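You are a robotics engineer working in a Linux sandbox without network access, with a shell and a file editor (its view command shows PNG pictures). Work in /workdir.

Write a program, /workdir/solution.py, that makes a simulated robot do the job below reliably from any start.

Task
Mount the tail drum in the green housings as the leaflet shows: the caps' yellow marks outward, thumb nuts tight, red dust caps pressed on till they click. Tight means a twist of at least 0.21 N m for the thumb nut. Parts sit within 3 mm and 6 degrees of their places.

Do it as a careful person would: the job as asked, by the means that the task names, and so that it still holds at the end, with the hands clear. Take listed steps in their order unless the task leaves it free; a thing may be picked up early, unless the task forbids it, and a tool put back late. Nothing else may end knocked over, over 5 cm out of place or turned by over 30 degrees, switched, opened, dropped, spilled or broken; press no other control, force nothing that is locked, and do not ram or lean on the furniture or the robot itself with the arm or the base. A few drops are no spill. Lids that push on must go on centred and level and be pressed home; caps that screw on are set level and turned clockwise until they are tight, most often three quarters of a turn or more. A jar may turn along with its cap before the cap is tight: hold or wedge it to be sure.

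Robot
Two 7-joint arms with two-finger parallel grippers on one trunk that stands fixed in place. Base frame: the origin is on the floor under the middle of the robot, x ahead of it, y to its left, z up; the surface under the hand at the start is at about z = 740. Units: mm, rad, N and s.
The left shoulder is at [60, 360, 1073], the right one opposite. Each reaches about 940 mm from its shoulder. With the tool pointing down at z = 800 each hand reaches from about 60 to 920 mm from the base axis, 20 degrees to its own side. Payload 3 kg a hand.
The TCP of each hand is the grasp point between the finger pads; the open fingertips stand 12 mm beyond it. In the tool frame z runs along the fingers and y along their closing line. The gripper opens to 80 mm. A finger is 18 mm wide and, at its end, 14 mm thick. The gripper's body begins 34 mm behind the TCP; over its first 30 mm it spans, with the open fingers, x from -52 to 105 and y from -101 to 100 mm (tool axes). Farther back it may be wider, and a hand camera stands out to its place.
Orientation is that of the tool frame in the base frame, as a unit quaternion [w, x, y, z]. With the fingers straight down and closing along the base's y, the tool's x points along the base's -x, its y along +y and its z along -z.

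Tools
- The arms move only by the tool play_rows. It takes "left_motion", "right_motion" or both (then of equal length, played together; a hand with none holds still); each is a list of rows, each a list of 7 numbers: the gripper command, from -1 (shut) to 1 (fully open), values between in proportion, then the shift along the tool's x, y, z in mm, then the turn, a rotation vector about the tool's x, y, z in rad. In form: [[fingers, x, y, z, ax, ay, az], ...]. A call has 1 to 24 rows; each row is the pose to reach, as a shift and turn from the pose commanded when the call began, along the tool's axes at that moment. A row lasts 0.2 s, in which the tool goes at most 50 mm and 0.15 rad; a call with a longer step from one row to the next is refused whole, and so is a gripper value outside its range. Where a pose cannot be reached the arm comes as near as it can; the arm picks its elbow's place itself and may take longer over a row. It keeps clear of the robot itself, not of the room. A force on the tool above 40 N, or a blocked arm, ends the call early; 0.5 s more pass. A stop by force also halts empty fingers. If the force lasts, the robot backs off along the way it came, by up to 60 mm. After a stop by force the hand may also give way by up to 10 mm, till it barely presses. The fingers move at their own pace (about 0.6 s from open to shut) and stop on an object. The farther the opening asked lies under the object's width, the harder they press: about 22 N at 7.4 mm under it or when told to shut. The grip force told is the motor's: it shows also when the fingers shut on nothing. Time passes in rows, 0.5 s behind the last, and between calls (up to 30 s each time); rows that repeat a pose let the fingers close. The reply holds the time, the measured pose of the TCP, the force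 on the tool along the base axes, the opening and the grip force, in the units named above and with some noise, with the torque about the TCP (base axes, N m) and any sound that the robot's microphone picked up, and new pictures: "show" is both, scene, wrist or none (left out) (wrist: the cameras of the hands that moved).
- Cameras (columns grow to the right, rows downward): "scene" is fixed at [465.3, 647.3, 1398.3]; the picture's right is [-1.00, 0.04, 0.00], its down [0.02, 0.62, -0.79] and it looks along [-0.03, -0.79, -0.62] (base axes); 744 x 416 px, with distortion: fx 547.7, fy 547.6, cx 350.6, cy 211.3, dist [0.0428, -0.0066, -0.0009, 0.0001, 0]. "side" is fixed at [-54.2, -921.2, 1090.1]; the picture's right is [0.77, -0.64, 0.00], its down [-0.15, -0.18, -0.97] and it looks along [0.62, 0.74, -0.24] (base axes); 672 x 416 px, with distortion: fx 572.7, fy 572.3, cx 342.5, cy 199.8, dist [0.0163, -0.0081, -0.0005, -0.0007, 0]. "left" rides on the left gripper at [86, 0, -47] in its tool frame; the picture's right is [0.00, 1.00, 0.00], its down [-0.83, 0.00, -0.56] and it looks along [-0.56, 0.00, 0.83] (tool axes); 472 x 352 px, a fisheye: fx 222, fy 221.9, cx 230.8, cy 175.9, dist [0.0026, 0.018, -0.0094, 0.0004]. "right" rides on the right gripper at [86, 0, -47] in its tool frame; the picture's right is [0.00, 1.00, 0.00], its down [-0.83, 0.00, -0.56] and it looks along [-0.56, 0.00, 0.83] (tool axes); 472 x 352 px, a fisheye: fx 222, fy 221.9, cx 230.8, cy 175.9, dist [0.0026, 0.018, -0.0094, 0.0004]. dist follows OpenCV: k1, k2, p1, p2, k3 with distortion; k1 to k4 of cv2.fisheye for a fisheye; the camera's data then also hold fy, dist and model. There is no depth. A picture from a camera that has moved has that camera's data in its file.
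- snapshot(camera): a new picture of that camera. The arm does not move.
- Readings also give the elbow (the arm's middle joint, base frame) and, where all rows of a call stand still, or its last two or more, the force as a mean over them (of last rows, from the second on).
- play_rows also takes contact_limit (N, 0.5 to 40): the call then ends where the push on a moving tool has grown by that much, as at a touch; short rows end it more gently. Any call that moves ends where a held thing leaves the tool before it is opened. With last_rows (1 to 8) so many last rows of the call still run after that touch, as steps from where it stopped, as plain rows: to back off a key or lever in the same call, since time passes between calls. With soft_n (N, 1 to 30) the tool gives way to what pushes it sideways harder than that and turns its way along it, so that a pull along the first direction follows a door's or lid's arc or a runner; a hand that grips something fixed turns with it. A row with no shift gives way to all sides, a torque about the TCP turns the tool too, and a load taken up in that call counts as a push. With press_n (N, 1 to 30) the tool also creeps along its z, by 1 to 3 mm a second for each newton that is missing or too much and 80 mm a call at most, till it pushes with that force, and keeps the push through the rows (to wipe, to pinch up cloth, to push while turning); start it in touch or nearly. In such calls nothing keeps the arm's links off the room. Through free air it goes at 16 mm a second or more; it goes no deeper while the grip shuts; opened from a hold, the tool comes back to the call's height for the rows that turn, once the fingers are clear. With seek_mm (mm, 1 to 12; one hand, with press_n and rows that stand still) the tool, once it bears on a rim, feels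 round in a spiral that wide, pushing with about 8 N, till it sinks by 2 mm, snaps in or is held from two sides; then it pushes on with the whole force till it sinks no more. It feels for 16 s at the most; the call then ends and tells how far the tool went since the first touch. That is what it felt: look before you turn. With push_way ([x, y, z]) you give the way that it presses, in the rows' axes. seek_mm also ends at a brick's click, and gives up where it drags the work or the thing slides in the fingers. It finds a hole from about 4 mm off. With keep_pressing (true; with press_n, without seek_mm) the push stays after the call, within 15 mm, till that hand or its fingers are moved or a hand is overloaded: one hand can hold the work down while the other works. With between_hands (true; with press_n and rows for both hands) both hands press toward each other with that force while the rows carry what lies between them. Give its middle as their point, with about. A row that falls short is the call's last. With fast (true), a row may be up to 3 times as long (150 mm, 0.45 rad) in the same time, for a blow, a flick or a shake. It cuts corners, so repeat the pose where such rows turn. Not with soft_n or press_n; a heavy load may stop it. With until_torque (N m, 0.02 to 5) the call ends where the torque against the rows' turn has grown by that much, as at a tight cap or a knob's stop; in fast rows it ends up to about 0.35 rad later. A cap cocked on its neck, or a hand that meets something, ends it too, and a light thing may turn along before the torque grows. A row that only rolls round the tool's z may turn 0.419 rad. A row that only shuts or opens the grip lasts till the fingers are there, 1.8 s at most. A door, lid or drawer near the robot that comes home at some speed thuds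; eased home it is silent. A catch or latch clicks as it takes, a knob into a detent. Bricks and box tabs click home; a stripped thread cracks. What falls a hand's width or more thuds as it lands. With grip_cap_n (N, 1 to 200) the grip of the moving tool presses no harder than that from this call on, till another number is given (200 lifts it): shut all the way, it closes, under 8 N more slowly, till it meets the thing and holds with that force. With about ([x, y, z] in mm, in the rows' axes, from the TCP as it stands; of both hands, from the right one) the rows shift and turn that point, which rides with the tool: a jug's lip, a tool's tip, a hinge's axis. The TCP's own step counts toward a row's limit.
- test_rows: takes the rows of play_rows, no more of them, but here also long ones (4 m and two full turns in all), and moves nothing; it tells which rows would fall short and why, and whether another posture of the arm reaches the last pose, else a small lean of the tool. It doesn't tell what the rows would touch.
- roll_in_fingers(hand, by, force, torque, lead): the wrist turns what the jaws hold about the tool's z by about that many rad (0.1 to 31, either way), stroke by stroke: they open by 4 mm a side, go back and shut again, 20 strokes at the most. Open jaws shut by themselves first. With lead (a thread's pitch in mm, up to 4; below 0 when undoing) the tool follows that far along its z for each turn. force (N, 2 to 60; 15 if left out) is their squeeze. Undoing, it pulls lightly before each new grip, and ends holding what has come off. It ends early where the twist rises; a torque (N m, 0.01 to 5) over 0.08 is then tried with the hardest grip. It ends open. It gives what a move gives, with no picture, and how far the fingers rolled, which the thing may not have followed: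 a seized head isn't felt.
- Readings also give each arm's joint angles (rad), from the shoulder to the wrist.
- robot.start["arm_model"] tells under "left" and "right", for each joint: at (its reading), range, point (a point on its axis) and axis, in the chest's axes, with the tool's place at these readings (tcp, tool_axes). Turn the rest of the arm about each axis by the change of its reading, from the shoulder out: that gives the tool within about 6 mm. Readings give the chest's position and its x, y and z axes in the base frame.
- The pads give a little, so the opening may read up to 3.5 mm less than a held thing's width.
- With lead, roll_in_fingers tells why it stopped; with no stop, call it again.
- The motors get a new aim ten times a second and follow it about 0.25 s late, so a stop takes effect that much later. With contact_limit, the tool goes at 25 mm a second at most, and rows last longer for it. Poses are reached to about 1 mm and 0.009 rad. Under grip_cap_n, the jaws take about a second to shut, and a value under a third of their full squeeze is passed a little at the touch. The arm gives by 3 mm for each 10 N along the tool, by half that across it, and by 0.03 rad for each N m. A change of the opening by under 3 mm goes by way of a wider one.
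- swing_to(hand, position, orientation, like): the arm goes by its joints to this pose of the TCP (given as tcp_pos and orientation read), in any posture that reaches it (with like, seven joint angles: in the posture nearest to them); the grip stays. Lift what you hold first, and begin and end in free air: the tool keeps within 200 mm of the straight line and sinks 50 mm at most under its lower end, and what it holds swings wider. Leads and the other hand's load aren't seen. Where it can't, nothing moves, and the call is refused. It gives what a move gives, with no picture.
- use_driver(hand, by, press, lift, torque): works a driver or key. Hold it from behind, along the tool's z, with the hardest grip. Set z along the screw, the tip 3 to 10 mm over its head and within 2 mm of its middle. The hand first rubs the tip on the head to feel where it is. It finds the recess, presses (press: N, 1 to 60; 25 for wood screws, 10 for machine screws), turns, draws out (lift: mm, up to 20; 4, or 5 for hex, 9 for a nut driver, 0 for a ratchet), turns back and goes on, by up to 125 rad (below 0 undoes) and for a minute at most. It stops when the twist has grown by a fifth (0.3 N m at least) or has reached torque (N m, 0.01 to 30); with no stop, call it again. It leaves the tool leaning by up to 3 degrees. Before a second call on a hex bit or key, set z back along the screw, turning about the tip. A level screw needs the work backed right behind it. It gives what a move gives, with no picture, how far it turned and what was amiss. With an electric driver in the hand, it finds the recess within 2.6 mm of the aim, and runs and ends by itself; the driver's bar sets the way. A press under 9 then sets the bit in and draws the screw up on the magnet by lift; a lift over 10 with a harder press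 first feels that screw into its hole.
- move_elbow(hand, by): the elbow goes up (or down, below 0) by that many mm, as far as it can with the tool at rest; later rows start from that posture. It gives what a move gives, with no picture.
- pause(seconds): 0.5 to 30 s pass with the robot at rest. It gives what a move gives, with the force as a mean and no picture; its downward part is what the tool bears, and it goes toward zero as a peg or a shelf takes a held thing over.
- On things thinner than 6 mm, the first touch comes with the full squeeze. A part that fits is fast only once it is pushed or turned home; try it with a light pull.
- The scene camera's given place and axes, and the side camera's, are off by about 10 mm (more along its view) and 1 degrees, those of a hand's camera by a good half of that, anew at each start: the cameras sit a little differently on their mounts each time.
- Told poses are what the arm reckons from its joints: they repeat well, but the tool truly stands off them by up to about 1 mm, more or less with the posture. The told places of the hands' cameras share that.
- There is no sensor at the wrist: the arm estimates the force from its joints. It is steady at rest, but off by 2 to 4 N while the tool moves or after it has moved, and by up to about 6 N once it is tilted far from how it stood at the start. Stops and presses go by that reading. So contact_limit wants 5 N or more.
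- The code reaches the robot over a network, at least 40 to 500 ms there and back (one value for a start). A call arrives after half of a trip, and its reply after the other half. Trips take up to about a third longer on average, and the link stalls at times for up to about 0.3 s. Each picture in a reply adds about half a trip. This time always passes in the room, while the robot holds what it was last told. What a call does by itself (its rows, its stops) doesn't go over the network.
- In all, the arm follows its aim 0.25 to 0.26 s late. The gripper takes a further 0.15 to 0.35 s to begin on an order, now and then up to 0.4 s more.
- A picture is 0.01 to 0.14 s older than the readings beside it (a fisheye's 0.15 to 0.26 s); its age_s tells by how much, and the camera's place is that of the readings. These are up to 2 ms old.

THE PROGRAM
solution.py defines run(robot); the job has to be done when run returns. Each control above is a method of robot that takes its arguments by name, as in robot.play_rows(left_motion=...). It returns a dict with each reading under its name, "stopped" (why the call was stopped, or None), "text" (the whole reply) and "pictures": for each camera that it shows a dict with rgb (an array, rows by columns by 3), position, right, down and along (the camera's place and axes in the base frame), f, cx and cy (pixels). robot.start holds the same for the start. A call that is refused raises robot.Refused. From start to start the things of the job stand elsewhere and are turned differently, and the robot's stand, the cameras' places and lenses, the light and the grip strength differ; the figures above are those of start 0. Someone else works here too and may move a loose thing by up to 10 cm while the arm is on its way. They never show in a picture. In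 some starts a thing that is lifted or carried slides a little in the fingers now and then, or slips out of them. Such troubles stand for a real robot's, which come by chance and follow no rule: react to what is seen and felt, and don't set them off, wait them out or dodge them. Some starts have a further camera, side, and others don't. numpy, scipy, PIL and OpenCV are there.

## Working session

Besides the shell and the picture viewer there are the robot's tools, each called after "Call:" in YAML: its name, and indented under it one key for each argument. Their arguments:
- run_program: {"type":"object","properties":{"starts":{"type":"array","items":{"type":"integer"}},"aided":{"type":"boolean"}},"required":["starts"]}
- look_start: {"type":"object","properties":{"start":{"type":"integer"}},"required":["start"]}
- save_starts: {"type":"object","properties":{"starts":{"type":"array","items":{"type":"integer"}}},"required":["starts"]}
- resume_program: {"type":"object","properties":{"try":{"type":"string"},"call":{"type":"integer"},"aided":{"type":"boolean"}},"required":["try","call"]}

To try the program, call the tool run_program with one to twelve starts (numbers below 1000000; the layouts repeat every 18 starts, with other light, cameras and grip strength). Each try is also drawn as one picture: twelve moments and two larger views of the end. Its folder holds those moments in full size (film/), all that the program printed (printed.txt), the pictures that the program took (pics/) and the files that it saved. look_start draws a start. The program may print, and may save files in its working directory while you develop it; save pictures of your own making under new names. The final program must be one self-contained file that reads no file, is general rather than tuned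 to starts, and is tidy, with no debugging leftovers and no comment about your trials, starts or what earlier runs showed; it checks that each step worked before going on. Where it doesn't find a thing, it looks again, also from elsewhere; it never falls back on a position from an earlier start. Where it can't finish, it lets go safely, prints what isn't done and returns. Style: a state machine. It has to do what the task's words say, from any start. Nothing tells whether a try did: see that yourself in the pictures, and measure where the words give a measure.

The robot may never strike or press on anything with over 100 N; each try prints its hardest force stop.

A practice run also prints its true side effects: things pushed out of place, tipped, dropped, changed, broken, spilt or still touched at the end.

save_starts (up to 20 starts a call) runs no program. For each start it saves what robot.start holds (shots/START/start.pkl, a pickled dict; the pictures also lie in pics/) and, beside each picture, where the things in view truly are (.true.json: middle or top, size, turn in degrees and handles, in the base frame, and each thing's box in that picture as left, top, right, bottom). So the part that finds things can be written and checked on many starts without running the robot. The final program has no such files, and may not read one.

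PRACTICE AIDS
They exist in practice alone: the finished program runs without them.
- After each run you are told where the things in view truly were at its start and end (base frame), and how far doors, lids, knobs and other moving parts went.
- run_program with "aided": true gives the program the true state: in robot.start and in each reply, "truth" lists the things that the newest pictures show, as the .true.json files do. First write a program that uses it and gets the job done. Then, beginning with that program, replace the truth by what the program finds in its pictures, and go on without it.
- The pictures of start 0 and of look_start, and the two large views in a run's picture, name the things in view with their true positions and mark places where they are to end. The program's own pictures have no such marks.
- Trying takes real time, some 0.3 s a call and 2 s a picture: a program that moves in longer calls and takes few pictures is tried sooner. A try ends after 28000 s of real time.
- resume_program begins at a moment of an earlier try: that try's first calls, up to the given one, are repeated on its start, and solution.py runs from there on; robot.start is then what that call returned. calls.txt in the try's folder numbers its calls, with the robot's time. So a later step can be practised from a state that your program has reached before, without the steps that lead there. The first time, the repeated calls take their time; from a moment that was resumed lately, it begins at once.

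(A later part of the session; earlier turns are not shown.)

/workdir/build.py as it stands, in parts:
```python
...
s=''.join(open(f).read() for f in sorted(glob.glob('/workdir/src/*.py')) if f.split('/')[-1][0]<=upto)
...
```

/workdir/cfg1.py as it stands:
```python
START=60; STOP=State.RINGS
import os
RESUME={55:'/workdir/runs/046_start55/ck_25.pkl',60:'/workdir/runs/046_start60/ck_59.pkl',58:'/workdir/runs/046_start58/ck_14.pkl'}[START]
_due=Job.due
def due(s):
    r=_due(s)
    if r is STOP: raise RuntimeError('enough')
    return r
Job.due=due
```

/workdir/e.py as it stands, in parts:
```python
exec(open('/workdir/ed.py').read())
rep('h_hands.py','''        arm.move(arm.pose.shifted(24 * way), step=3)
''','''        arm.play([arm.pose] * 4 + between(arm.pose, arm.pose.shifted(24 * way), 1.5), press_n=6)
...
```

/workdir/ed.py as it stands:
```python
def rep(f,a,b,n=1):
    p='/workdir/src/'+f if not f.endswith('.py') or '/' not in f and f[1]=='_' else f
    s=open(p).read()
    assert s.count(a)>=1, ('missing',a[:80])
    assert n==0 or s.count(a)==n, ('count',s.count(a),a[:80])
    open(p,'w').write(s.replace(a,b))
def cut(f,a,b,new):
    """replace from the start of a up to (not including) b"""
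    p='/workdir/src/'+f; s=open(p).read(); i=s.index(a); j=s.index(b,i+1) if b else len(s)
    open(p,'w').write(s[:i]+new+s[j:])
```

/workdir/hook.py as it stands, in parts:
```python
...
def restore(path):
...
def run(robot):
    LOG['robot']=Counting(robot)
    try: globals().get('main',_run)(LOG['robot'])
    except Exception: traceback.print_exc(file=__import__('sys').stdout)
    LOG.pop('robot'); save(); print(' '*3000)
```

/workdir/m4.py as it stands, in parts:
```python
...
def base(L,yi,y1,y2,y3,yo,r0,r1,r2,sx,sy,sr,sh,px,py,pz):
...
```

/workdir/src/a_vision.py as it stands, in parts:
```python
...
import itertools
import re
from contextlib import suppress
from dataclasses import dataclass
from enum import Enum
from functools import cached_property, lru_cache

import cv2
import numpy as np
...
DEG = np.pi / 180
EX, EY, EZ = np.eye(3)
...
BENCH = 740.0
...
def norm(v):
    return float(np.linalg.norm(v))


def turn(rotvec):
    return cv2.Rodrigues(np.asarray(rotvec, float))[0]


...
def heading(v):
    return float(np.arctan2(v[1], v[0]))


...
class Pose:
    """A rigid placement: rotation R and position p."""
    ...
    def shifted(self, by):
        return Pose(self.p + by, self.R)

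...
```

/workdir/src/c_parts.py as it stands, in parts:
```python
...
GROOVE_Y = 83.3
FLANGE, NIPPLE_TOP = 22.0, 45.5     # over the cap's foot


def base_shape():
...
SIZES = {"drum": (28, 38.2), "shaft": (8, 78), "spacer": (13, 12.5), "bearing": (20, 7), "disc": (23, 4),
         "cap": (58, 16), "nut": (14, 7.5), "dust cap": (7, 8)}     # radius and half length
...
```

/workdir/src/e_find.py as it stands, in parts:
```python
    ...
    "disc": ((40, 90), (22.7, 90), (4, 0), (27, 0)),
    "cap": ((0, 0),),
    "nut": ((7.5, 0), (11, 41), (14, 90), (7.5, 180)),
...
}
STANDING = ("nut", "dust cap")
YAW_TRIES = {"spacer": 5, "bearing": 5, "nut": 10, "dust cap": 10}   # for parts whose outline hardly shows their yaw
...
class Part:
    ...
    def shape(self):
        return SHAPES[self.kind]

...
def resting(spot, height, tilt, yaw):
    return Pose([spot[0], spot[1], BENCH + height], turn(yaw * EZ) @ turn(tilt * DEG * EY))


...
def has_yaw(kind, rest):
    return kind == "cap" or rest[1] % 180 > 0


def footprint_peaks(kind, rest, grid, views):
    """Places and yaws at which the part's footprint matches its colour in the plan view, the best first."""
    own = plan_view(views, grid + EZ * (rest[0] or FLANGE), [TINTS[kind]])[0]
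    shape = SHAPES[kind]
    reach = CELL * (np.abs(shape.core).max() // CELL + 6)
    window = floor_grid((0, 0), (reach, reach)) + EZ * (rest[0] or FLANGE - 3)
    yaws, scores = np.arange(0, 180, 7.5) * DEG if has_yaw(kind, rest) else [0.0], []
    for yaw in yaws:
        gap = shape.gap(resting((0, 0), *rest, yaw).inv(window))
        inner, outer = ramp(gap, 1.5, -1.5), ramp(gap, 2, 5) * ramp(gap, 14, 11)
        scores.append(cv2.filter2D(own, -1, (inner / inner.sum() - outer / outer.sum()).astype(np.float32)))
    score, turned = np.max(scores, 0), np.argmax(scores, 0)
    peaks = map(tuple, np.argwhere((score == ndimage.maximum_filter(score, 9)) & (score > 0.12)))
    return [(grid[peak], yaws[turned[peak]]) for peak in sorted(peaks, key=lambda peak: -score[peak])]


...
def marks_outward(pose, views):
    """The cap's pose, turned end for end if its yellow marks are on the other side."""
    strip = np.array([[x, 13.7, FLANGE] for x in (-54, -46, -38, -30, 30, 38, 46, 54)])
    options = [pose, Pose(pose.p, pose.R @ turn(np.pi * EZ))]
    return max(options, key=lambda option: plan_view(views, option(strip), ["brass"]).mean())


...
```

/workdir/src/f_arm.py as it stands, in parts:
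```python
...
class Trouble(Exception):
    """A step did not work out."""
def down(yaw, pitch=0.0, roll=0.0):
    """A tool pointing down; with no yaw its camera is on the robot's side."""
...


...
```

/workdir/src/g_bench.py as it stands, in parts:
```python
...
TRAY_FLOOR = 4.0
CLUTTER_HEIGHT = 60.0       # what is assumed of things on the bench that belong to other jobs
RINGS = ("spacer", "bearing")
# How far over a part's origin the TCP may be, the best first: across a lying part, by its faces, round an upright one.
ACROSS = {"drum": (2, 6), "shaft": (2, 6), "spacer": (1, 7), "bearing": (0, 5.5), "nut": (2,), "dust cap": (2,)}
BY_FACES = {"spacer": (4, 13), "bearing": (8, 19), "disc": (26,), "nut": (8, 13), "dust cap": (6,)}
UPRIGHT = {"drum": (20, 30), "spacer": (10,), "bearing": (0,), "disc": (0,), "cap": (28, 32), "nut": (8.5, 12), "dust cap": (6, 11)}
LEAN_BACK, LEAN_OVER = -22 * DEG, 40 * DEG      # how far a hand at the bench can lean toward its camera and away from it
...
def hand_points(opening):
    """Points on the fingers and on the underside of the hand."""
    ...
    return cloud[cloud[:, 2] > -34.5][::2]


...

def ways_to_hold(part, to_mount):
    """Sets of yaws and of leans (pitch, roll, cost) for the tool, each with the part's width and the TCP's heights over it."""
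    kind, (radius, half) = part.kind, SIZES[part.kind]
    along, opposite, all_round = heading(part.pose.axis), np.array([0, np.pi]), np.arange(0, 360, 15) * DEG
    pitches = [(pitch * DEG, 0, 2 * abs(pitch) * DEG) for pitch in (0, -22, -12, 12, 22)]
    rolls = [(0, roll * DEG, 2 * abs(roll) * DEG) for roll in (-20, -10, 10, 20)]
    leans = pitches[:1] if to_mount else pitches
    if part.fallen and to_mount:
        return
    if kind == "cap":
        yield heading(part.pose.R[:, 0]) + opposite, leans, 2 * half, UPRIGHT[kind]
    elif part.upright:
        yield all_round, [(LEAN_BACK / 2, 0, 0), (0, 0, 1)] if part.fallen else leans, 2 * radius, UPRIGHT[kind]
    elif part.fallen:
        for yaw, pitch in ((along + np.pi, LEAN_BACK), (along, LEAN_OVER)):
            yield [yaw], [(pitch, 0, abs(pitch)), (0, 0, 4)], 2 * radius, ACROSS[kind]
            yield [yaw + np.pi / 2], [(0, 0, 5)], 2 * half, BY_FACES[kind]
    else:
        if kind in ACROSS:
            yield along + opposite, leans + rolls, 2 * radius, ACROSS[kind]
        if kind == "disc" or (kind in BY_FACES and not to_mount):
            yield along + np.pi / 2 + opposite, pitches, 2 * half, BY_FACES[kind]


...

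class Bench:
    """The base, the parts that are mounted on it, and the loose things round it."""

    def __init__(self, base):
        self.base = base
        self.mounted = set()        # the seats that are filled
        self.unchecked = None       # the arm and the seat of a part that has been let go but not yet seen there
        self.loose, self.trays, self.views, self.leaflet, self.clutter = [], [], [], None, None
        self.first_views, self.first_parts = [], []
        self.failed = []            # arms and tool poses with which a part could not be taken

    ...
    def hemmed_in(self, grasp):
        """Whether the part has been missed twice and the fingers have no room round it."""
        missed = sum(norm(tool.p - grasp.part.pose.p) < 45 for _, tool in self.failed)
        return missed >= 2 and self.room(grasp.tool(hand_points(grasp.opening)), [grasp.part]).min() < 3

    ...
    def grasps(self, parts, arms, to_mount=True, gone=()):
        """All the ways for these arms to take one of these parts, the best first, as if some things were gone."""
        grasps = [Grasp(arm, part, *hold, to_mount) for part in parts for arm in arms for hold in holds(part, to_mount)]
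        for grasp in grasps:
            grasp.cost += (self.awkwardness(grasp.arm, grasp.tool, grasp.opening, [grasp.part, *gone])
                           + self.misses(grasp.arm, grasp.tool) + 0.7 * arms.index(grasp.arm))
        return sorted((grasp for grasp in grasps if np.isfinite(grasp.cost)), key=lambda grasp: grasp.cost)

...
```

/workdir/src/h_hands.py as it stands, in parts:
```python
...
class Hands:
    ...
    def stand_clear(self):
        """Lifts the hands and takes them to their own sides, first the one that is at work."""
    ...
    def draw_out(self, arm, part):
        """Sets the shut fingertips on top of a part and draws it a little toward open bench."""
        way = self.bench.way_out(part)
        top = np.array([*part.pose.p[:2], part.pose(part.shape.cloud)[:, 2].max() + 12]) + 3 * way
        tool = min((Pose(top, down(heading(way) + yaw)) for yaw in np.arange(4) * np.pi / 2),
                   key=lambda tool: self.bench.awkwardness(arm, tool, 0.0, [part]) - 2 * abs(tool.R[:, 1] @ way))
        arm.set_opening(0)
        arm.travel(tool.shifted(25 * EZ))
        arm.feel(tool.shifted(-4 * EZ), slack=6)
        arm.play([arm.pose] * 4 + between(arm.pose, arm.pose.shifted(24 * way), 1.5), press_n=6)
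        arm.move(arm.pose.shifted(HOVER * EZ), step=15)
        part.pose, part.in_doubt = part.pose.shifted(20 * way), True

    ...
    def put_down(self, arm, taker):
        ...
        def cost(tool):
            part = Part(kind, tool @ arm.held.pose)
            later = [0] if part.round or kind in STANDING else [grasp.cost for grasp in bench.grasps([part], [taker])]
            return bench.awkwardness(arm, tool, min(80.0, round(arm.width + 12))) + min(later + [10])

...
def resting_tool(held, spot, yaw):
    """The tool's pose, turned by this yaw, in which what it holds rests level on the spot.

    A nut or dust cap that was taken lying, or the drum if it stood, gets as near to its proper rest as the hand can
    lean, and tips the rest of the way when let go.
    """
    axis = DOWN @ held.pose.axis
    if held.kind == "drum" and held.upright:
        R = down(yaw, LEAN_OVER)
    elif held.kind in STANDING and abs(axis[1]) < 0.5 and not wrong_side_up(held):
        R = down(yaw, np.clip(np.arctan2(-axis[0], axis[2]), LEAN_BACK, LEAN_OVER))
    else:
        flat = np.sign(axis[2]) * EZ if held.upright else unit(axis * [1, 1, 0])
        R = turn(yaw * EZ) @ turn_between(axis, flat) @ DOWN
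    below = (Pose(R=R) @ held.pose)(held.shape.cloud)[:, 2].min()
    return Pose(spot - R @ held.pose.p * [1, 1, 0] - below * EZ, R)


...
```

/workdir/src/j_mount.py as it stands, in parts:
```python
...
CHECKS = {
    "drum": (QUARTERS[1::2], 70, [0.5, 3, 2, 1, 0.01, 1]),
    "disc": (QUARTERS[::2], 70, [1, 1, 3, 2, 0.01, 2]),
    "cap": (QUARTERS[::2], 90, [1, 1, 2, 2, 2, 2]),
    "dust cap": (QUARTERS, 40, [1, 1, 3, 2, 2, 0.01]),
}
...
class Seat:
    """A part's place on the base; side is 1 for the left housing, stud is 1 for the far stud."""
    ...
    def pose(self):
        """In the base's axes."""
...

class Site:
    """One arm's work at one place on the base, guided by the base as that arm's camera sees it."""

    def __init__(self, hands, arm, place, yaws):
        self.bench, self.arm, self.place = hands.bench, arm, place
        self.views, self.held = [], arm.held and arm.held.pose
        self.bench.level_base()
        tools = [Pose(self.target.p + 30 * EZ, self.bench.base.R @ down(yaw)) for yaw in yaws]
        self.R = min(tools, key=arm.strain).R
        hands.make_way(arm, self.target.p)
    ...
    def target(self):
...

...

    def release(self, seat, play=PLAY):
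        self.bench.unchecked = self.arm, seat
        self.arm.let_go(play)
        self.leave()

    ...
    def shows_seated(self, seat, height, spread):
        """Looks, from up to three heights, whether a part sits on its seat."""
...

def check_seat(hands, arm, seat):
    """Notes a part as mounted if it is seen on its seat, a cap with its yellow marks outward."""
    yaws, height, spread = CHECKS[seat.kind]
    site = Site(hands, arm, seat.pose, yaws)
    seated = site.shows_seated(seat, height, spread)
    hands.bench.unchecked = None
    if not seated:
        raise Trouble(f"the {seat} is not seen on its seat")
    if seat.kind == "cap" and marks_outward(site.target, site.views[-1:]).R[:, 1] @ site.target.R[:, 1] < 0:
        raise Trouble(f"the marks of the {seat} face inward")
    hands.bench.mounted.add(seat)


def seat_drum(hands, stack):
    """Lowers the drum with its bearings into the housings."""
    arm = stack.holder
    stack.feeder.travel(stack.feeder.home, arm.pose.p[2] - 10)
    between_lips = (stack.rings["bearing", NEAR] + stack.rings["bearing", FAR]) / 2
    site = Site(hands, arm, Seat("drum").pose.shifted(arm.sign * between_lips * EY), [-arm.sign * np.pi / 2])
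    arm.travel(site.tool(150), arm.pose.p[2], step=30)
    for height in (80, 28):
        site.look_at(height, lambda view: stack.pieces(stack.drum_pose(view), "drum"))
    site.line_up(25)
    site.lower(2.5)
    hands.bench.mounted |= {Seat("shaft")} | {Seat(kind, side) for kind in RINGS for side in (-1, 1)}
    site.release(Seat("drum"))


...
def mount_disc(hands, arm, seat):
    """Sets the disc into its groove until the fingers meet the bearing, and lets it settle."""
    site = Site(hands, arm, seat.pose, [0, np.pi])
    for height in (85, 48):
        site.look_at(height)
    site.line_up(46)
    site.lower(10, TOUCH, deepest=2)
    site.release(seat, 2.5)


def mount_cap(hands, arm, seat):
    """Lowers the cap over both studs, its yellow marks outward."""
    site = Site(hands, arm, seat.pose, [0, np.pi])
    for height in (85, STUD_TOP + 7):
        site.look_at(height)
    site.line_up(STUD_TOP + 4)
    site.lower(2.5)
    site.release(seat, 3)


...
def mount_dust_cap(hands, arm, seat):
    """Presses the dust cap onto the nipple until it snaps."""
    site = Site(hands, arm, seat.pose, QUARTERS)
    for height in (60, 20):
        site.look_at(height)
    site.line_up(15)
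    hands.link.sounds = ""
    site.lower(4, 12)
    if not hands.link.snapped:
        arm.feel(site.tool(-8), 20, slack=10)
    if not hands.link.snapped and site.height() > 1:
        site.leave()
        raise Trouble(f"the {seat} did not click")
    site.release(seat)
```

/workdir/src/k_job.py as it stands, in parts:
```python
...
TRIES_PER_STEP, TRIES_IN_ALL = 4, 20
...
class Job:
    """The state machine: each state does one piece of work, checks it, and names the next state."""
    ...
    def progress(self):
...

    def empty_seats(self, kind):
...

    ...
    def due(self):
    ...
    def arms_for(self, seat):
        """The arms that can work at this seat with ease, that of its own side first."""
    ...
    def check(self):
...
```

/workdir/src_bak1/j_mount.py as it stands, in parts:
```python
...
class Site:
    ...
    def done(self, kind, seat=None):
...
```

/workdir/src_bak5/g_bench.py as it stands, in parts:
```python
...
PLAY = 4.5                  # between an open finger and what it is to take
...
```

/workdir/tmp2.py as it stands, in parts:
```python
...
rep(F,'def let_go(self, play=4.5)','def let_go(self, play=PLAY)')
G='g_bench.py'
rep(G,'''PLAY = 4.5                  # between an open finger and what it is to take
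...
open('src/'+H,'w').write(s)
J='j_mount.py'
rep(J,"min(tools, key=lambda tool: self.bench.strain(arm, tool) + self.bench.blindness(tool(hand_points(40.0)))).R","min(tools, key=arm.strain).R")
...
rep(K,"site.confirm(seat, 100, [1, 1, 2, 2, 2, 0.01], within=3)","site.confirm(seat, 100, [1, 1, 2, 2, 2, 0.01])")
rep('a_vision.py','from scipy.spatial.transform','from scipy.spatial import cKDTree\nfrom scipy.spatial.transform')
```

```bash
cd /workdir && cat src/k_job.py; cat dev.py; cat hook.py; cat cfg.py; cat lc.py; cat build.py
```

```text
# ---------------------------------------------------------------- the job

SIDES = (1, -1)
NUTS = [Seat("nut", side, stud) for side in SIDES for stud in (-1, 1)]
TRIES_PER_STEP, TRIES_IN_ALL = 4, 20


class State(Enum):
    SURVEY = "finding the base and the parts"
    DRUM = "taking up the drum"
    SHAFT = "putting the shaft through the drum"
    RINGS = "putting on the spacers and bearings"
    SEAT = "setting the drum into the housings"
    DISCS = "fitting the end discs"
    CAPS = "fitting the caps"
    NUTS = "fitting and tightening the thumb nuts"
    DUST_CAPS = "pressing on the dust caps"
    INSPECT = "the last look at the work"
    CHECK = "looking whether a part sits on its seat"
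    RECOVER = "looking round again"
    FINISH = "letting go and clearing the hands"
    END = "nothing"


class Job:
    """The state machine: each state does one piece of work, checks it, and names the next state."""

    def __init__(self, robot):
        self.hands = Hands(robot)
        self.stack = Stack(self.hands)
        self.tight, self.inspected, self.troubles = set(), False, []
        self.states = {
            State.SURVEY: self.survey, State.DRUM: self.take_drum, State.SHAFT: self.insert_shaft,
            State.RINGS: self.thread_ring, State.SEAT: self.seat_drum, State.DISCS: self.fit_disc,
            State.CAPS: self.fit_cap, State.NUTS: self.fit_nut, State.DUST_CAPS: self.fit_dust_cap,
            State.INSPECT: self.inspect, State.CHECK: self.check,
            State.RECOVER: self.recover, State.FINISH: self.finish,
        }

    def run(self):
        state = State.SURVEY
        while state is not State.END:
            try:
                state = self.states[state]() or self.due()
            except Trouble as trouble:
                print(f"While {state.value}: {trouble}.")
                state = self.after_trouble(state)

    def after_trouble(self, state):
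        self.troubles.append((self.due(), self.progress()))
        if state is State.FINISH:
            return State.END
        if self.troubles.count(self.troubles[-1]) > TRIES_PER_STEP or len(self.troubles) > TRIES_IN_ALL:
            return State.FINISH
        return State.RECOVER if self.hands.bench else State.SURVEY

    # ---- what is done and what is left

    def progress(self):
        bench = self.hands.bench
        return len(bench.mounted) + len(self.tight) if bench and bench.mounted else len(self.stack.rings)

    def empty_seats(self, kind):
        return [Seat(kind, side) for side in SIDES if Seat(kind, side) not in self.hands.bench.mounted]

    def left_to_do(self):
        """The states whose work is not done, in the leaflet's order."""
        bench, stack = self.hands.bench, self.stack
        if bench is None:
            return [state for state in State if state not in (State.CHECK, State.RECOVER, State.FINISH, State.END)]
        loose = Seat("shaft") not in bench.mounted
        open_work = {
            State.CHECK: bench.unchecked,
            State.DRUM: loose and not stack.holder.bears_drum,
            State.SHAFT: loose and stack.shaft is None,
            State.RINGS: loose and len(stack.rings) < 4,
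            State.SEAT: Seat("drum") not in bench.mounted,
            State.DISCS: self.empty_seats("disc"),
            State.CAPS: self.empty_seats("cap"),
            State.NUTS: len(self.tight) < len(NUTS),
            State.DUST_CAPS: self.empty_seats("dust cap"),
            State.INSPECT: not self.inspected,
        }
        return [state for state, is_open in open_work.items() if is_open]

    def due(self):
        return (self.left_to_do() + [State.FINISH])[0]

    def still_loose(self):
        """How many parts of each kind should lie on the bench."""
        used = [seat.kind for seat in self.hands.bench.mounted] + [arm.held.kind for arm in self.hands.arms if arm.held]
        if "shaft" not in used:
            used += [kind for kind, _ in self.stack.rings] + ["shaft"] * (self.stack.shaft is not None)
        return {kind: count - used.count(kind) for kind, count in COUNTS.items()}

    def arms_for(self, seat):
        """The arms that can work at this seat with ease, that of its own side first."""
        arms = sorted(self.hands.arms, key=lambda arm: -arm.sign * seat.side)
        tool = Pose(self.hands.bench.base(seat.pose.p) + 20 * EZ, DOWN)
        return arms[:1] + [arm for arm in arms[1:] if arm.stretch(tool) < FULL_STRETCH - 35]

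    # ---- the states

    def survey(self):
        base = self.hands.locate_base()
        self.hands.calibrate(base)
        self.hands.bench = Bench(base)
        self.hands.look_round(self.hands.arms, COUNTS)

    def take_drum(self):
        hands, stack = self.hands, self.stack
        for kind in ("shaft", *RINGS):
            if len(hands.bench.lying(kind)) < self.still_loose()[kind]:
                raise Trouble(f"a {kind} is not in sight")
            for part in hands.bench.lying(kind):
                hands.bring_near(part, stack.feeder, gone=hands.bench.lying("drum") + hands.bench.lying("shaft"))
        hands.fetch("drum", [stack.holder])
        stack.settle()
        stack.present()

    def insert_shaft(self):
        self.hands.fetch("shaft", [self.stack.feeder])
        self.stack.insert_shaft()

    def thread_ring(self):
        stack = self.stack
        kind, end = next(place for place in RING_ORDER if place not in stack.rings)
        stack.set_shaft()
        self.hands.fetch(kind, [stack.feeder], lambda part: end == FAR or not part.upright)
        stack.thread(end)

    def seat_drum(self):
        if self.stack.holder.bears_drum:
            seat_drum(self.hands, self.stack)
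        else:
            self.hands.bench.unchecked = self.stack.holder, Seat("drum")

    def fit_disc(self):
        """The first disc then backs its bearing while the second bearing is pushed in."""
        seat = self.empty_seats("disc")[0]
        arms = self.arms_for(seat)
        for arm in [arm for arm in arms if not arm.held][:1]:
            push_bearing(self.hands, arm, seat.side)
        mount_disc(self.hands, self.hands.fetch("disc", arms), seat)

    def fit_cap(self):
        seat = self.empty_seats("cap")[0]
        mount_cap(self.hands, self.hands.fetch("cap", self.arms_for(seat)), seat)

    def fit_nut(self):
        seat = next(seat for seat in NUTS if seat not in self.tight)
        arm = self.arms_for(seat)[0]
        if seat not in self.hands.bench.mounted:
            arm = self.hands.fetch("nut", self.arms_for(seat))
            start_nut(self.hands, arm, seat)
        twist = tighten_nut(self.hands, arm, seat)
        cinch_nut(self.hands, arm, seat)
        if twist < TIGHT:
            print(f"The fingers slip on the {seat} at about {twist:.2f} N m; it is as tight as they can turn it.")
        self.tight.add(seat)

    def fit_dust_cap(self):
        seat = self.empty_seats("dust cap")[0]
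        mount_dust_cap(self.hands, self.hands.fetch("dust cap", self.arms_for(seat)), seat)

    def inspect(self):
        """Looks over each housing; what is not on its seat becomes open work again."""
        mounted = self.hands.bench.mounted
        for side in SIDES:
            arm = self.arms_for(Seat("cap", side))[0]
            site = Site(self.hands, arm, Seat("cap", side).pose, [-side * np.pi / 2])
            arm.set_opening(80)
            for seat in [seat for seat in mounted if seat.side == side and seat.kind in ("nut", "dust cap")]:
                if not site.shows_seated(seat, 100, [1, 1, 2, 2, 2, 0.01]):
                    mounted.remove(seat)
                    self.tight.discard(seat)
                    raise Trouble(f"the {seat} is not seen on its seat")
        self.inspected = True

    def check(self):
        check_seat(self.hands, *self.hands.bench.unchecked)

    def recover(self):
        """Lifts the hands clear and looks anew for the base and for the parts that are left."""
        hands, stack = self.hands, self.stack
        hands.stand_clear()
        if stack.holder.bears_drum:
            wanted = {kind: count for kind, count in self.still_loose().items() if kind in ("shaft", *RINGS)}
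            hands.look_round([stack.feeder], wanted, len(self.troubles))
        else:
            self.stack = Stack(hands)
            hands.look_round(hands.arms, self.still_loose(), len(self.troubles))

    def finish(self):
        left = self.left_to_do()
        print("Not done: " + "; ".join(state.value for state in left) + "." if left else "The tail drum is mounted.")
        self.hands.stand_clear()
        for arm in reversed(self.hands.arms):
            if arm.held:
                self.hands.put_down(arm, arm)
            arm.travel(arm.home)
        return State.END


def run(robot):
    Job(robot).run()
# ---- development prints and checkpoints
def wrap_(cls,name,after):
    old=getattr(cls,name)
    def f(self,*a,**k):
        r=old(self,*a,**k); after(self,r,*a,**k); return r
    f.__name__=name; setattr(cls,name,f)
def T_(H): return H.link.reply['time_s']
wrap_(Site,'look_at',lambda s,r,*a,**k: print('   base v%d'%s.views[-1].n,s.bench.base.p,'%.2f'%(heading(s.bench.base.R[:,0])/DEG),'%.2f'%LOG['notes'][-1][4],len(s.views)))
wrap_(Site,'lower',lambda s,r,*a,**k: print('   lowered',s.arm.held.kind,'%.1f'%s.height()))
wrap_(Site,'find',lambda s,r,seat,*a,**k: print('   find v%d'%s.views[-1].n,seat,r,'%.2f'%LOG['notes'][-1][4]))
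_lk=likeness; CC=[]
def likeness(a,b): r=_lk(a,b); CC.append(r); return r
wrap_(Stack,'near_end_shift',lambda s,r: print('   near v%d'%s.holder.look().n,r,'shaft %.1f'%s.shaft))
def ts(s,r,b): print('   tip v%d'%s.holder.look().n,r,'%.2f@%d'%(max(CC),np.argmax(CC)-6)); CC.clear()
wrap_(Stack,'tip_stayed',ts)
wrap_(Arm,'can_go',lambda s,r,g: r or print('UNREACHABLE',s.side,g[-1].p.round(),re.sub(r'.*hand would fall short: row[ 0-9,]*|\(1 is at the shoulder\)','',LOG['asked'])[:200]))
wrap_(Arm,'swing',lambda s,r,*a: print('   SWING',s.side,s.pose.p,s.reading('joint angles')))
wrap_(Link,'ask',lambda s,r,*a,**k: LOG.__setitem__('asked',r.get('text','')))
wrap_(Stack,'note_miss',lambda s,r: print('MISS',s.feeder.held.kind,s.misses))
wrap_(Stack,'aim',lambda s,r,*a: print('   aim mismatch',s.mismatch))
wrap_(Stack,'thread',lambda s,r,*a: print('   rings',{k:round(float(v),1) for k,v in s.rings.items()}))
wrap_(Hands,'put_down',lambda s,r,*a: print('FERRY put down',s.bench.loose[-1].kind,s.bench.loose[-1].pose.p))
wrap_(Hands,'calibrate',lambda s,r,*a: print('calib',[a.camera_error.p for a in s.arms]))
_ts=Bench.take_stock
def take_stock(s,*a):
    LOG['on']=False; _ts(s,*a); LOG['on']=True
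    print('stock',s.base.p,' '.join('%s(%d,%d,%d)%.2f'%(p.kind,*p.pose.p,p.merit) for p in s.loose))
Bench.take_stock=take_stock
_fa=Bench.find_again
def find_again(s,p,v):
    LOG['on']=False; r=_fa(s,p,v); LOG['on']=True; print('AGAIN',p.kind,p.pose.p,'->',r and (r.pose.p,r.pose.axis,round(r.merit,2))); return r
Bench.find_again=find_again
def truth_(H): return ' '.join('%s(%d,%d,%d|%d,%s)'%(t['name'].split()[-1],*t['centre'],t['yaw'],t.get('tilt')) for t in H.link.reply.get('truth',[]))
def job_run(self,state=State.SURVEY):
    while state is not State.END:
        print('STATE',state.name,'t%.0f'%T_(self.hands),'call',LOG['robot'].n,'j',[[round(x,1) for x in a.reading('joint angles')[:3]] for a in self.hands.arms])
        if state is not State.SURVEY: checkpoint(state.name,(self.hands,self,state))
        try: state=self.states[state]() or self.due()
        except Trouble as trouble:
            print(f"TROUBLE While {state.value}: {trouble}.",'t%.0f'%T_(self.hands),'call',LOG['robot'].n,'views',len(LOG['views'])); print('   truth',truth_(self.hands))
            state=self.after_trouble(state)
Job.run=job_run
_fe=Arm.feel
def feel(s,goal,force=TOUCH,look=False,slack=3.0):
    v=_fe(s,goal,force,look,slack)
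    if slack==5: print('   pushed short %.1f'%(norm(goal.p-s.pose.p)-2))
    return v
Arm.feel=feel
RESUME=None
def main(robot):
    if RESUME:
        H,J,state=restore(RESUME); J.run(state)
    else: Job(robot).run()

Bench.first_views=Bench.first_parts=[]
wrap_(Hands,'hand_over',lambda s,r,g: print('PASSED',s.other(g).side,s.other(g).held.kind,s.other(g).held.pose.p,s.other(g).held.pose.axis,s.other(g).width))
wrap_(Hands,'draw_out',lambda s,r,a,p: print('DRAWN',a.side,p.kind,p.pose.p,a.pose.p))
Bench.unchecked=None
# ---- development hooks
import pickle, time, traceback
np.set_printoptions(precision=2,suppress=True,linewidth=170)
LOG={'views':[],'notes':[],'calls':0}
def pz(p): return (p.p.copy(),p.R.copy())
_look=Arm.look
def look(self):
    new=self.sighting[0] is not self.link.reply
    v=_look(self)
    if new:
        v.n=len(LOG['views'])
        LOG['views'].append(dict(side=self.side,call=LOG['calls'],jpg=cv2.imencode('.png',v.rgb.astype(np.uint8))[1],told=pz(v.told),pose=pz(v.pose),tool=pz(v.tool),width=self.width,focal=v.focal,centre=v.centre,dist=v.dist))
    return v
Arm.look=look
_call=Link.call
def call(self,control,**a):
    r=_call(self,control,**a)
    extra=[l for l in r['text'].split('\n') if l and not l.startswith(('left_','right_','time_s','chest','left joints','right joints','pictures','stops so far'))]
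    if r['stopped'] or extra or control=='swing_to': print('   [%d t%.0f]'%(LOG['calls'],r['time_s']),control,(r['stopped'] or '').replace('the force on the tool changed by as much as was asked','TOUCH').split(';')[0],[e[:200] for e in extra if not r['stopped'] or r['stopped'] not in e])
    return r
Link.call=call
_fit=fit
def fit(shape,guess,views,*a,**k):
    f=_fit(shape,guess,views,*a,**k)
    name=[n for n,s in SHAPES.items() if s is shape] or ['base' if shape is BASE else '?']
    if LOG.get('on',True): LOG['notes'].append((name[0],[getattr(v,'n',-1) for v in views],pz(guess),pz(f.pose),f.support,f.count))
    return f
def save(): pickle.dump(LOG,open('log.pkl','wb'))
_ch=Arm.check_hold
def check_hold(self,view,screens=()):
    k=self.held.pose; LOG['on']=False; h=_ch(self,view,screens); LOG['on']=True
    r=fit(self.held.shape,view.tool@h,[View.bare(view)],[2.5,1,2.5,.3,3,.5],view.tool.R,screens,reaches=(2,1.5)); f=view.tool.inv@r.pose
    if self.held.kind!='drum' or k is not self.held.pose: print('   hold v%d'%view.n,self.held.kind,'SLID' if k is not self.held.pose else '',k.p,'firm',h.p-k.p,'free',f.p-k.p,'ax',(h.axis*np.sign(h.axis@k.axis)-k.axis)/DEG,'%.2f'%r.support)
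    return h
Arm.check_hold=check_hold
import copy
def bare(v): w=copy.copy(v); w.screens=v.screens[:1]; return w
View.bare=staticmethod(bare)
_pick=Hands.pick
def pick(self,g):
    p=g.part.pose; ok=_pick(self,g); print('pick',g.arm.side,g.part.kind,'cost %.1f'%g.cost,ok,g.part.pose.p,'moved',g.part.pose.p-p.p,'merit %.2f'%g.part.merit,'w',g.arm.width,g.arm.held and g.arm.held.pose.p,'t%.0f'%self.link.reply['time_s']); return ok
Hands.pick=pick
import io,os
class Counting:
    def __init__(s,r): s.r=r; s.n=0
    def __getattr__(s,k):
        v=getattr(s.r,k)
        if k in('start','Refused'): return v
        def f(**a):
            s.n+=1; LOG['calls']=s.n; return v(**a)
        return f
def named():
    d={('g',k):v for k,v in globals().items() if isinstance(v,(type,Shape)) and getattr(v,'__module__','')==Pose.__module__}
    d.update({('s',k):v for k,v in SHAPES.items()}); d.update({('t',k):v for k,v in TRAYS.items()}); d['robot',]=LOG['robot']; return d
View.__getstate__=lambda s:{k:(v.astype(np.uint8) if k=='rgb' else v) for k,v in s.__dict__.items() if k not in('opponent','tints','clear','bare_wood')}
def _ss(s,d): s.__dict__.update(d); s.rgb=s.rgb.astype(np.float32)
View.__setstate__=_ss
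def checkpoint(name,obj):
    ids={id(v):k for k,v in named().items()}
    class P(pickle.Pickler):
        def persistent_id(s,o): return ids.get(id(o)) or (('reply',) if isinstance(o,dict) and 'time_s' in o else None)
    P(open('ck_%d.pkl'%LOG['robot'].n,'wb')).dump(obj)
def restore(path):
    d=named(); d['reply',]=LOG['robot'].start
    class U(pickle.Unpickler):
        def persistent_load(s,k): return d[k]
    LOG['robot'].n=int(path.split('_')[-1][:-4])
    o=U(open(path,'rb')).load()
    H=o[0] if isinstance(o,tuple) else o
    H=getattr(H,'hands',H)
    for a in H.arms: a.sighting=None,None
    return o
_run=globals().get('run')
def run(robot):
    LOG['robot']=Counting(robot)
    try: globals().get('main',_run)(LOG['robot'])
    except Exception: traceback.print_exc(file=__import__('sys').stdout)
    LOG.pop('robot'); save(); print(' '*3000)
import os
RESUME={55:'/workdir/runs/046_start55/ck_25.pkl',60:'/workdir/runs/046_start60/ck_59.pkl',58:'/workdir/runs/046_start58/ck_14.pkl'}[START]
_due=Job.due
def due(s):
    r=_due(s)
    if r is STOP: raise RuntimeError('enough')
    return r
Job.due=due
# load a checkpoint offline: J=lc('024_start3',14)
from dv import *; load(globals()); exec(open('/workdir/dv2.py').read())
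import sys as _s
_src=open('/workdir/hook.py').read()
exec(_src[_src.index('def named'):_src.index('_run=globals')])
class _R:
    start=pickle.load(open('/workdir/shots/0/start.pkl','rb')); Refused=Exception
LOG={'robot':_R()}
def lc(run,n):
    import types
    m=types.ModuleType('x')
    d=named(); d['reply',]=LOG['robot'].start
    class U(pickle.Unpickler):
        def persistent_load(s,k): return d[k]
        def find_class(s,mod,name): return globals()[name] if name in globals() and mod not in('numpy','builtins') and not mod.startswith('numpy') else super().find_class(mod,name)
    return U(open(f'/workdir/runs/{run}/ck_{n}.pkl','rb')).load()
import glob,sys
# build.py [extra dev files...]  -> solution.py ; 'final' leaves the dev hooks out
args=sys.argv[1:]
upto='z'
if args and len(args[0])==1: upto=args.pop(0)
s=''.join(open(f).read() for f in sorted(glob.glob('/workdir/src/*.py')) if f.split('/')[-1][0]<=upto)
for a in args: s+='\n\n'+open(a).read()
open('/workdir/solution.py','w').write(s); compile(s,'solution.py','exec'); print(len(s.splitlines()),'lines')
```

```bash
cd /workdir && rm -rf src_bak9 && cp -r src src_bak9 && cat > e1.py <<'EOF'
exec(open('/workdir/ed.py').read())
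# --- cap on its side
rep('e_find.py','"cap": ((0, 0),),','"cap": ((0, 0), (16, 90)),')
rep('e_find.py','STANDING = ("nut", "dust cap")','STANDING = ("cap", "nut", "dust cap")')
rep('e_find.py','turn(yaw * EZ) @ turn(tilt * DEG * EY))','turn(yaw * EZ) @ turn(tilt * DEG * EX))')
rep('e_find.py','''    yaws, scores = np.arange(0, 180, 7.5) * DEG if has_yaw(kind, rest) else [0.0], []
''','''    yaws, scores = np.arange(0, 360 if kind == "cap" else 180, 7.5) * DEG if has_yaw(kind, rest) else [0.0], []
''')
cut('g_bench.py','def ways_to_hold','class Bench:','''class Way(NamedTuple):
    """A set of tool poses: yaws, leans (pitch, roll, cost), and the TCP's heights over a point of the part."""
    yaws: Sequence
    leans: Sequence
    width: float
    heights: Sequence
    point: Sequence = (0, 0, 0)


def ways_to_hold(part, to_mount):
    """The ways to take a part. One that has fallen is taken leaning, so that it can be set up by leaning the other way."""
    kind, (radius, half) = part.kind, SIZES[part.kind]
    along, opposite, all_round = heading(part.pose.axis), np.array([0, np.pi]), np.arange(0, 360, 15) * DEG
    pitches = [(pitch * DEG, 0, 2 * abs(pitch) * DEG) for pitch in (0, -22, -12, 12, 22)]
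    rolls = [(0, roll * DEG, 2 * abs(roll) * DEG) for roll in (-20, -10, 10, 20)]
    leans = pitches[:1] if to_mount else pitches
    if part.fallen and to_mount:
        return
    if part.round:
        yield Way(all_round, [(LEAN_BACK / 2, 0, 0), (0, 0, 1)] if part.fallen else leans, 2 * radius, UPRIGHT[kind])
    elif part.fallen:
        for yaw, pitch, end in ((along + np.pi, LEAN_BACK, 1), (along, LEAN_OVER, -1)):
            if kind == "cap":
                yield Way([yaw], [(pitch, 0, abs(pitch))], NIPPLE_WIDTH, (0,), NIPPLE_TOP * EZ)
                yield Way(along + np.pi / 2 + opposite, [(0, 0, 5)], FLANGE, (6,), (34 * end, 0, FLANGE / 2))
            else:
                yield Way([yaw], [(pitch, 0, abs(pitch)), (0, 0, 4)], 2 * radius, ACROSS[kind])
                yield Way([yaw + np.pi / 2], [(0, 0, 5)], 2 * half, BY_FACES[kind])
    elif kind == "cap":
        yield Way(heading(part.pose.R[:, 0]) + opposite, leans, 2 * half, UPRIGHT[kind])
    else:
        if kind in ACROSS:
            yield Way(along + opposite, leans + rolls, 2 * radius, ACROSS[kind])
        if kind == "disc" or (kind in BY_FACES and not to_mount):
            yield Way(along + np.pi / 2 + opposite, pitches, 2 * half, BY_FACES[kind])


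def holds(part, to_mount):
    """Tool poses for a part, with its width and a small cost; only some hold it as it has to be mounted."""
    floor = min(part.pose(part.shape.cloud)[:, 2].min(), BENCH + TRAY_FLOOR)
    for way in ways_to_hold(part, to_mount):
        for yaw, height, (pitch, roll, cost) in itertools.product(way.yaws, way.heights, way.leans):
            R = down(yaw, pitch, roll)
            tool = Pose(part.pose(way.point) - height * (R if part.kind == "disc" else down(yaw, 0, roll))[:, 2], R)
            dip = max(floor, BENCH) + 2.5 - tool(hand_points(way.width + 2 * PLAY))[:, 2].min()
            if dip <= 0 or not roll:
                lifted = max(dip - 8, 0) * (not part.fallen)
                yield tool.shifted(max(dip, 0) * EZ), way.width, cost + 0.15 * (height - way.heights[0]) + lifted


''')
rep('a_vision.py','import re\n','')
rep('a_vision.py','from functools import cached_property, lru_cache\n','from functools import cached_property, lru_cache\nfrom typing import NamedTuple, Sequence\n')
rep('c_parts.py',"FLANGE, NIPPLE_TOP = 22.0, 45.5     # over the cap's foot\n","FLANGE, NIPPLE_TOP = 22.0, 45.5     # over the cap's foot\nNIPPLE_WIDTH = 7.0\n")
rep('g_bench.py','grasp.part.pose.p) < 45 for','grasp.part.pose.p) < 50 for')
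rep('h_hands.py','later = [0] if part.round or kind in STANDING else','later = [0] if part.round or part.fallen else')
rep('h_hands.py','''        top = np.array([*part.pose.p[:2], part.pose(part.shape.cloud)[:, 2].max() + 12]) + 3 * way
''','''        points = part.pose(part.shape.cloud)
        top = np.array([*points[:, :2].mean(0), points[:, 2].max() + 12]) + 3 * way
''')
rep('h_hands.py','''    A nut or dust cap that was taken lying, or the drum if it stood, gets as near to its proper rest as the hand can
    lean, and tips the rest of the way when let go.''','''    A part that had fallen over gets as near to its proper rest as the hand can lean, and tips the rest of the way
    when let go.''')
# --- the drum is held so that the shaft's tip shows
rep('g_bench.py','''        for grasp in grasps:
            grasp.cost +=''','''        for grasp in grasps:
            if grasp.part.kind == "drum" and to_mount:
                grasp.tool @= Pose(max(0, IN_SIGHT - (grasp.arm.mount @ grasp.arm.camera_error).p[0]) * EX)
            grasp.cost +=''')
rep('g_bench.py','''RINGS = ("spacer", "bearing")
''','''IN_SIGHT = 85.0             # the least way along the drum from its middle to the camera that watches the shaft's tip
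RINGS = ("spacer", "bearing")
''')
# --- a seat gets a look whatever becomes of its part
rep('g_bench.py','''        self.unchecked = None       # the arm and the seat of a part that has been let go but not yet seen there
''','')
rep('j_mount.py','''    def release(self, seat, play=PLAY):
        self.bench.unchecked = self.arm, seat
''','''    def release(self, play=PLAY):
''')
cut('j_mount.py','def check_seat','def seat_drum','''def is_seated(hands, arm, seat):
    """Whether a part is seen on its seat, a cap with its yellow marks outward."""
    yaws, height, spread = CHECKS[seat.kind]
    site = Site(hands, arm, seat.pose, yaws)
    if not site.shows_seated(seat, height, spread):
        return False
    return seat.kind != "cap" or marks_outward(site.target, site.views[-1:]).R[:, 1] @ site.target.R[:, 1] > 0


''')
rep('j_mount.py','''    hands.bench.mounted |= {Seat("shaft")} | {Seat(kind, side) for kind in RINGS for side in (-1, 1)}
    site.release(Seat("drum"))''','''    hands.bench.mounted |= ON_DRUM
    site.release()''')
rep('j_mount.py','site.release(seat, 2.5)','site.release(2.5)')
rep('j_mount.py','site.release(seat, 3)','site.release(3)')
rep('j_mount.py','site.release(seat)','site.release()')
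rep('j_mount.py','''class Site:
''','''ON_DRUM = {Seat("shaft")} | {Seat(kind, side) for kind in RINGS for side in (-1, 1)}


class Site:
''')
rep('k_job.py','TRIES_PER_STEP, TRIES_IN_ALL = 4, 20','TRIES_PER_STEP, TRIES_IN_ALL = 5, 24')
rep('k_job.py','''        self.tight, self.inspected, self.troubles = set(), False, []
''','''        self.tight, self.inspected, self.troubles = set(), False, []
        self.unchecked = None       # the seat that was last worked on, until it has had a look
''')
rep('k_job.py','self.troubles.append((self.due(), self.progress()))','self.troubles.append(self.progress())')
rep('k_job.py','''        bench = self.hands.bench
        return len(bench.mounted) + len(self.tight) if bench and bench.mounted else len(self.stack.rings)
''','''        """A count that changes with each piece of work that is done."""
        bench = self.hands.bench
        if bench and bench.mounted:
            return len(ON_DRUM) + len(bench.mounted) + len(self.tight)
        return bool(bench) + (self.stack.shaft is not None) + len(self.stack.rings)
''')
rep('k_job.py','''    def left_to_do(self):
''','''    def next_seat(self, kind):
        """The next empty seat of this kind; it gets a look afterwards, whatever becomes of its part."""
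        self.unchecked = self.empty_seats(kind)[0]
        return self.unchecked

    def left_to_do(self):
''')
rep('k_job.py','State.CHECK: bench.unchecked,','State.CHECK: self.unchecked,')
rep('k_job.py','''        if self.stack.holder.bears_drum:
            seat_drum(self.hands, self.stack)
        else:
            self.hands.bench.unchecked = self.stack.holder, Seat("drum")
''','''        self.unchecked = Seat("drum")
        if self.stack.holder.bears_drum:
            seat_drum(self.hands, self.stack)
''')
for k in ('disc','cap','dust cap'): rep('k_job.py','seat = self.empty_seats("%s")[0]'%k,'seat = self.next_seat("%s")'%k)
rep('k_job.py','''        check_seat(self.hands, *self.hands.bench.unchecked)
''','''        """Notes a part as mounted if it is seen on its seat."""
        hands, seat = self.hands, self.unchecked
        arm = min(self.arms_for(seat), key=lambda arm: norm(arm.pose.p - hands.bench.base.p))
        seated = not any(arm.held for arm in hands.arms) and is_seated(hands, arm, seat)
        self.unchecked = None
        if not seated:
            raise Trouble(f"the {seat} is not seen on its seat as the leaflet shows it")
        hands.bench.mounted |= {seat, *ON_DRUM}
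''')
rep('k_job.py','''        """Lifts the hands clear and looks anew for the base and for the parts that are left."""
        hands, stack = self.hands, self.stack
        hands.stand_clear()
''','''        """Lifts the hands clear and looks anew at the last seat, for the base and for the parts that are left."""
        hands, stack = self.hands, self.stack
        hands.stand_clear()
        if self.unchecked:
            with suppress(Trouble):
                self.check()
            hands.stand_clear()
''')
EOF
python e1.py && sed -i 's/^Bench.unchecked=None/Job.unchecked=None/' dev.py && sed -i 's/^import pickle, time, traceback/import pickle, time, traceback, re/' hook.py && cat ed.py && ls runs/052_start65 | head -40 && grep -n "TROUBLE\|STATE" runs/052_start65/printed.txt | tail -12 && grep -n "TROUBLE\|STATE" runs/052_start70/printed.txt | tail -14; grep -n "STATE" runs/052_start67/printed.txt | head -4;  grep -n "TROUBLE\|STATE" runs/052_start72/printed.txt | tail -12
```

```text
def rep(f,a,b,n=1):
    p='/workdir/src/'+f if not f.endswith('.py') or '/' not in f and f[1]=='_' else f
    s=open(p).read()
    assert s.count(a)>=1, ('missing',a[:80])
    assert n==0 or s.count(a)==n, ('count',s.count(a),a[:80])
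    open(p,'w').write(s.replace(a,b))
def cut(f,a,b,new):
    """replace from the start of a up to (not including) b"""
    p='/workdir/src/'+f; s=open(p).read(); i=s.index(a); j=s.index(b,i+1) if b else len(s)
    open(p,'w').write(s[:i]+new+s[j:])
calls.txt
ck_101.pkl
ck_120.pkl
ck_130.pkl
ck_134.pkl
ck_14.pkl
ck_159.pkl
ck_187.pkl
ck_202.pkl
ck_203.pkl
ck_232.pkl
ck_233.pkl
ck_254.pkl
ck_255.pkl
ck_266.pkl
ck_272.pkl
ck_288.pkl
ck_289.pkl
ck_295.pkl
ck_301.pkl
ck_310.pkl
ck_316.pkl
ck_324.pkl
ck_330.pkl
ck_338.pkl
ck_344.pkl
ck_353.pkl
ck_56.pkl
ck_75.pkl
film
film.png
log.pkl
pics
printed.txt
solution.py
127:STATE CAPS t561 call 301 j [[0.5, 0.0, 0.3], [-0.8, -0.4, 0.4]]
131:TROUBLE While fitting the caps: a cap is not where it was. t583 call 310 views 138
133:STATE RECOVER t583 call 310 j [[0.0, -0.6, -0.3], [0.4, 0.4, 0.5]]
135:STATE CAPS t596 call 316 j [[0.5, 0.1, 0.2], [-0.3, -0.3, 0.0]]
137:TROUBLE While fitting the caps: a cap is not where it was. t614 call 324 views 149
139:STATE RECOVER t614 call 324 j [[0.1, -0.7, -0.4], [0.2, 0.4, 0.7]]
141:STATE CAPS t627 call 330 j [[0.6, -0.1, 0.3], [-0.6, -0.5, 0.2]]
143:TROUBLE While fitting the caps: a cap is not where it was. t647 call 338 views 160
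145:STATE RECOVER t647 call 338 j [[0.1, -0.7, -0.4], [-0.0, 0.5, 0.9]]
147:STATE CAPS t659 call 344 j [[0.6, 0.0, 0.2], [-0.9, -0.5, 0.6]]
151:TROUBLE While fitting the caps: a cap is not where it was. t681 call 353 views 171
153:STATE FINISH t681 call 353 j [[0.2, -0.7, -0.5], [0.3, 0.4, 0.5]]
93:TROUBLE While fitting the end discs: the disc slipped out of the fingers. t476 call 253 views 106
95:STATE RECOVER t476 call 253 j [[-0.2, -0.6, -0.1], [0.5, 0.3, 0.0]]
97:STATE DISCS t490 call 260 j [[0.2, -0.0, 0.3], [0.1, -0.2, -0.0]]
114:TROUBLE While fitting the end discs: the right bearing does not go in against its lip. t535 call 287 views 118
116:STATE RECOVER t535 call 287 j [[-0.1, -0.6, -0.1], [0.3, 0.4, 0.2]]
118:STATE DISCS t549 call 294 j [[0.2, -0.3, 0.3], [-0.1, -0.4, 0.2]]
134:TROUBLE While fitting the end discs: the right bearing does not go in against its lip. t595 call 319 views 130
136:STATE RECOVER t595 call 319 j [[-0.1, -0.6, -0.2], [0.1, 0.5, 0.4]]
138:STATE DISCS t610 call 326 j [[0.3, -0.1, 0.2], [-0.4, -0.3, 0.5]]
154:TROUBLE While fitting the end discs: the right bearing does not go in against its lip. t656 call 351 views 142
156:STATE RECOVER t656 call 351 j [[-0.0, -0.6, -0.2], [-0.1, 0.6, 0.6]]
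158:STATE DISCS t671 call 358 j [[0.3, -0.0, 0.1], [-0.9, -0.2, 1.0]]
175:TROUBLE While fitting the end discs: the right bearing does not go in against its lip. t716 call 382 views 154
177:STATE FINISH t716 call 382 j [[0.0, -0.6, -0.3], [0.2, 0.5, 0.3]]
1:STATE SURVEY t0 call 0 j [[0.1, 0.1, 0.1], [0.2, -0.1, 0.1]]
4:STATE DRUM t38 call 14 j [[0.1, -0.0, 0.4], [-0.1, -0.2, 0.1]]
14:STATE SHAFT t134 call 60 j [[-0.2, 0.4, 0.6], [-0.1, -0.6, -0.1]]
19:STATE RINGS t173 call 79 j [[-0.2, 0.4, 0.6], [-0.1, 0.1, 0.3]]
112:STATE CAPS t492 call 263 j [[0.5, 0.2, 0.2], [-0.0, -0.1, -0.2]]
114:TROUBLE While fitting the caps: a cap is not where it was. t512 call 271 views 115
116:STATE RECOVER t512 call 271 j [[0.1, -0.6, -0.3], [0.1, 0.7, -0.3]]
118:STATE CAPS t522 call 275 j [[0.5, 0.0, 0.3], [0.1, -0.4, -0.4]]
120:TROUBLE While fitting the caps: a cap is not where it was. t544 call 283 views 126
122:STATE RECOVER t544 call 283 j [[0.1, -0.6, -0.4], [0.3, 0.7, -0.5]]
124:STATE CAPS t555 call 287 j [[0.6, 0.1, 0.1], [0.4, -0.3, -0.7]]
126:TROUBLE While fitting the caps: a cap is not where it was. t574 call 295 views 137
128:STATE RECOVER t574 call 295 j [[0.1, -0.6, -0.4], [0.4, 0.8, -0.6]]
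130:STATE CAPS t584 call 299 j [[0.7, 0.2, 0.0], [0.6, -0.2, -0.9]]
134:TROUBLE While fitting the caps: a cap is not where it was. t606 call 308 views 148
136:STATE FINISH t606 call 308 j [[0.2, -0.7, -0.5], [0.1, 0.7, -0.2]]
```

```bash
cd /workdir && cat > mkcfg.py <<'EOF'
# mkcfg.py RUN:CALL[:STOPSTATE] ...  -> cfg1.py (picks the checkpoint by the robot's time)
import sys,re
d={}
for a in sys.argv[1:]:
    r,c,*s=a.split(':')
    t=[float(m) for m in re.findall(r'STATE \w+ t(\d+) call %s '%c,open(f'/workdir/runs/{r}/printed.txt').read())][0]
    d[t]=(f'/workdir/runs/{r}/ck_{c}.pkl',s[0] if s else None)
open('/workdir/cfg1.py','w').write('''
RESUMES=%r
PATCH=lambda H,J: None
def main(robot):
    path,stop=RESUMES[min(RESUMES,key=lambda t:abs(t-robot.start['time_s']))]
    H,J,state=restore(path); PATCH(path,J) 
    _due=Job.due
    def due(s):
        r=_due(s)
        if r.name==stop: raise RuntimeError('enough')
        return r
    Job.due=due
    J.run(state)
'''%d)
print(d)
EOF
python mkcfg.py 052_start65:266:NUTS 052_start72:259:NUTS 052_start70:253:CAPS 052_start67:14:CAPS && cat >> cfg1.py <<'EOF'
def PATCH(path,J):
    if 'start70' in path: J.unchecked=Seat('disc',-1)
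EOF
python build.py hook.py dev.py cfg1.py; cat br.py
```

```text
{487.0: ('/workdir/runs/052_start65/ck_266.pkl', 'NUTS'), 480.0: ('/workdir/runs/052_start72/ck_259.pkl', 'NUTS'), 476.0: ('/workdir/runs/052_start70/ck_253.pkl', 'CAPS'), 38.0: ('/workdir/runs/052_start67/ck_14.pkl', 'CAPS')}
2511 lines
import sys,glob,re
W=int(sys.argv[2]) if len(sys.argv)>2 else 150
for d in sorted(glob.glob('/workdir/runs/'+sys.argv[1]+'*'),key=lambda d:(d.split('/')[-1][:3],int(d.split('start')[-1]))):
    L=[l.rstrip() for l in open(d+'/printed.txt') if l.strip()]
    st=[l for l in L if l.startswith('STATE')]
    print('==',d.split('/')[-1],st[-1].split(' j ')[0] if st else '', 'picks',sum(l.startswith('pick') for l in L),'failed',sum(l.startswith('pick') and ' False ' in l for l in L))
    n={}
    for i,l in enumerate(L):
        m=re.search(r'^(TROUBLE|While|Not done|The tail|FERRY|DRAWN|PASSED|UNREACH|MISS|AGAIN|Traceback|\w*Error)|SLID|heard: (?!snap)|above|blocked',l)
        if m:
            n[m[0]]=n.get(m[0],0)+1
            if n[m[0]]<=(7 if m[0]=='TROUBLE' else 4): print('  ',l[:W if m[0]!='FERRY' else 60])
    print('   counts',n)
```

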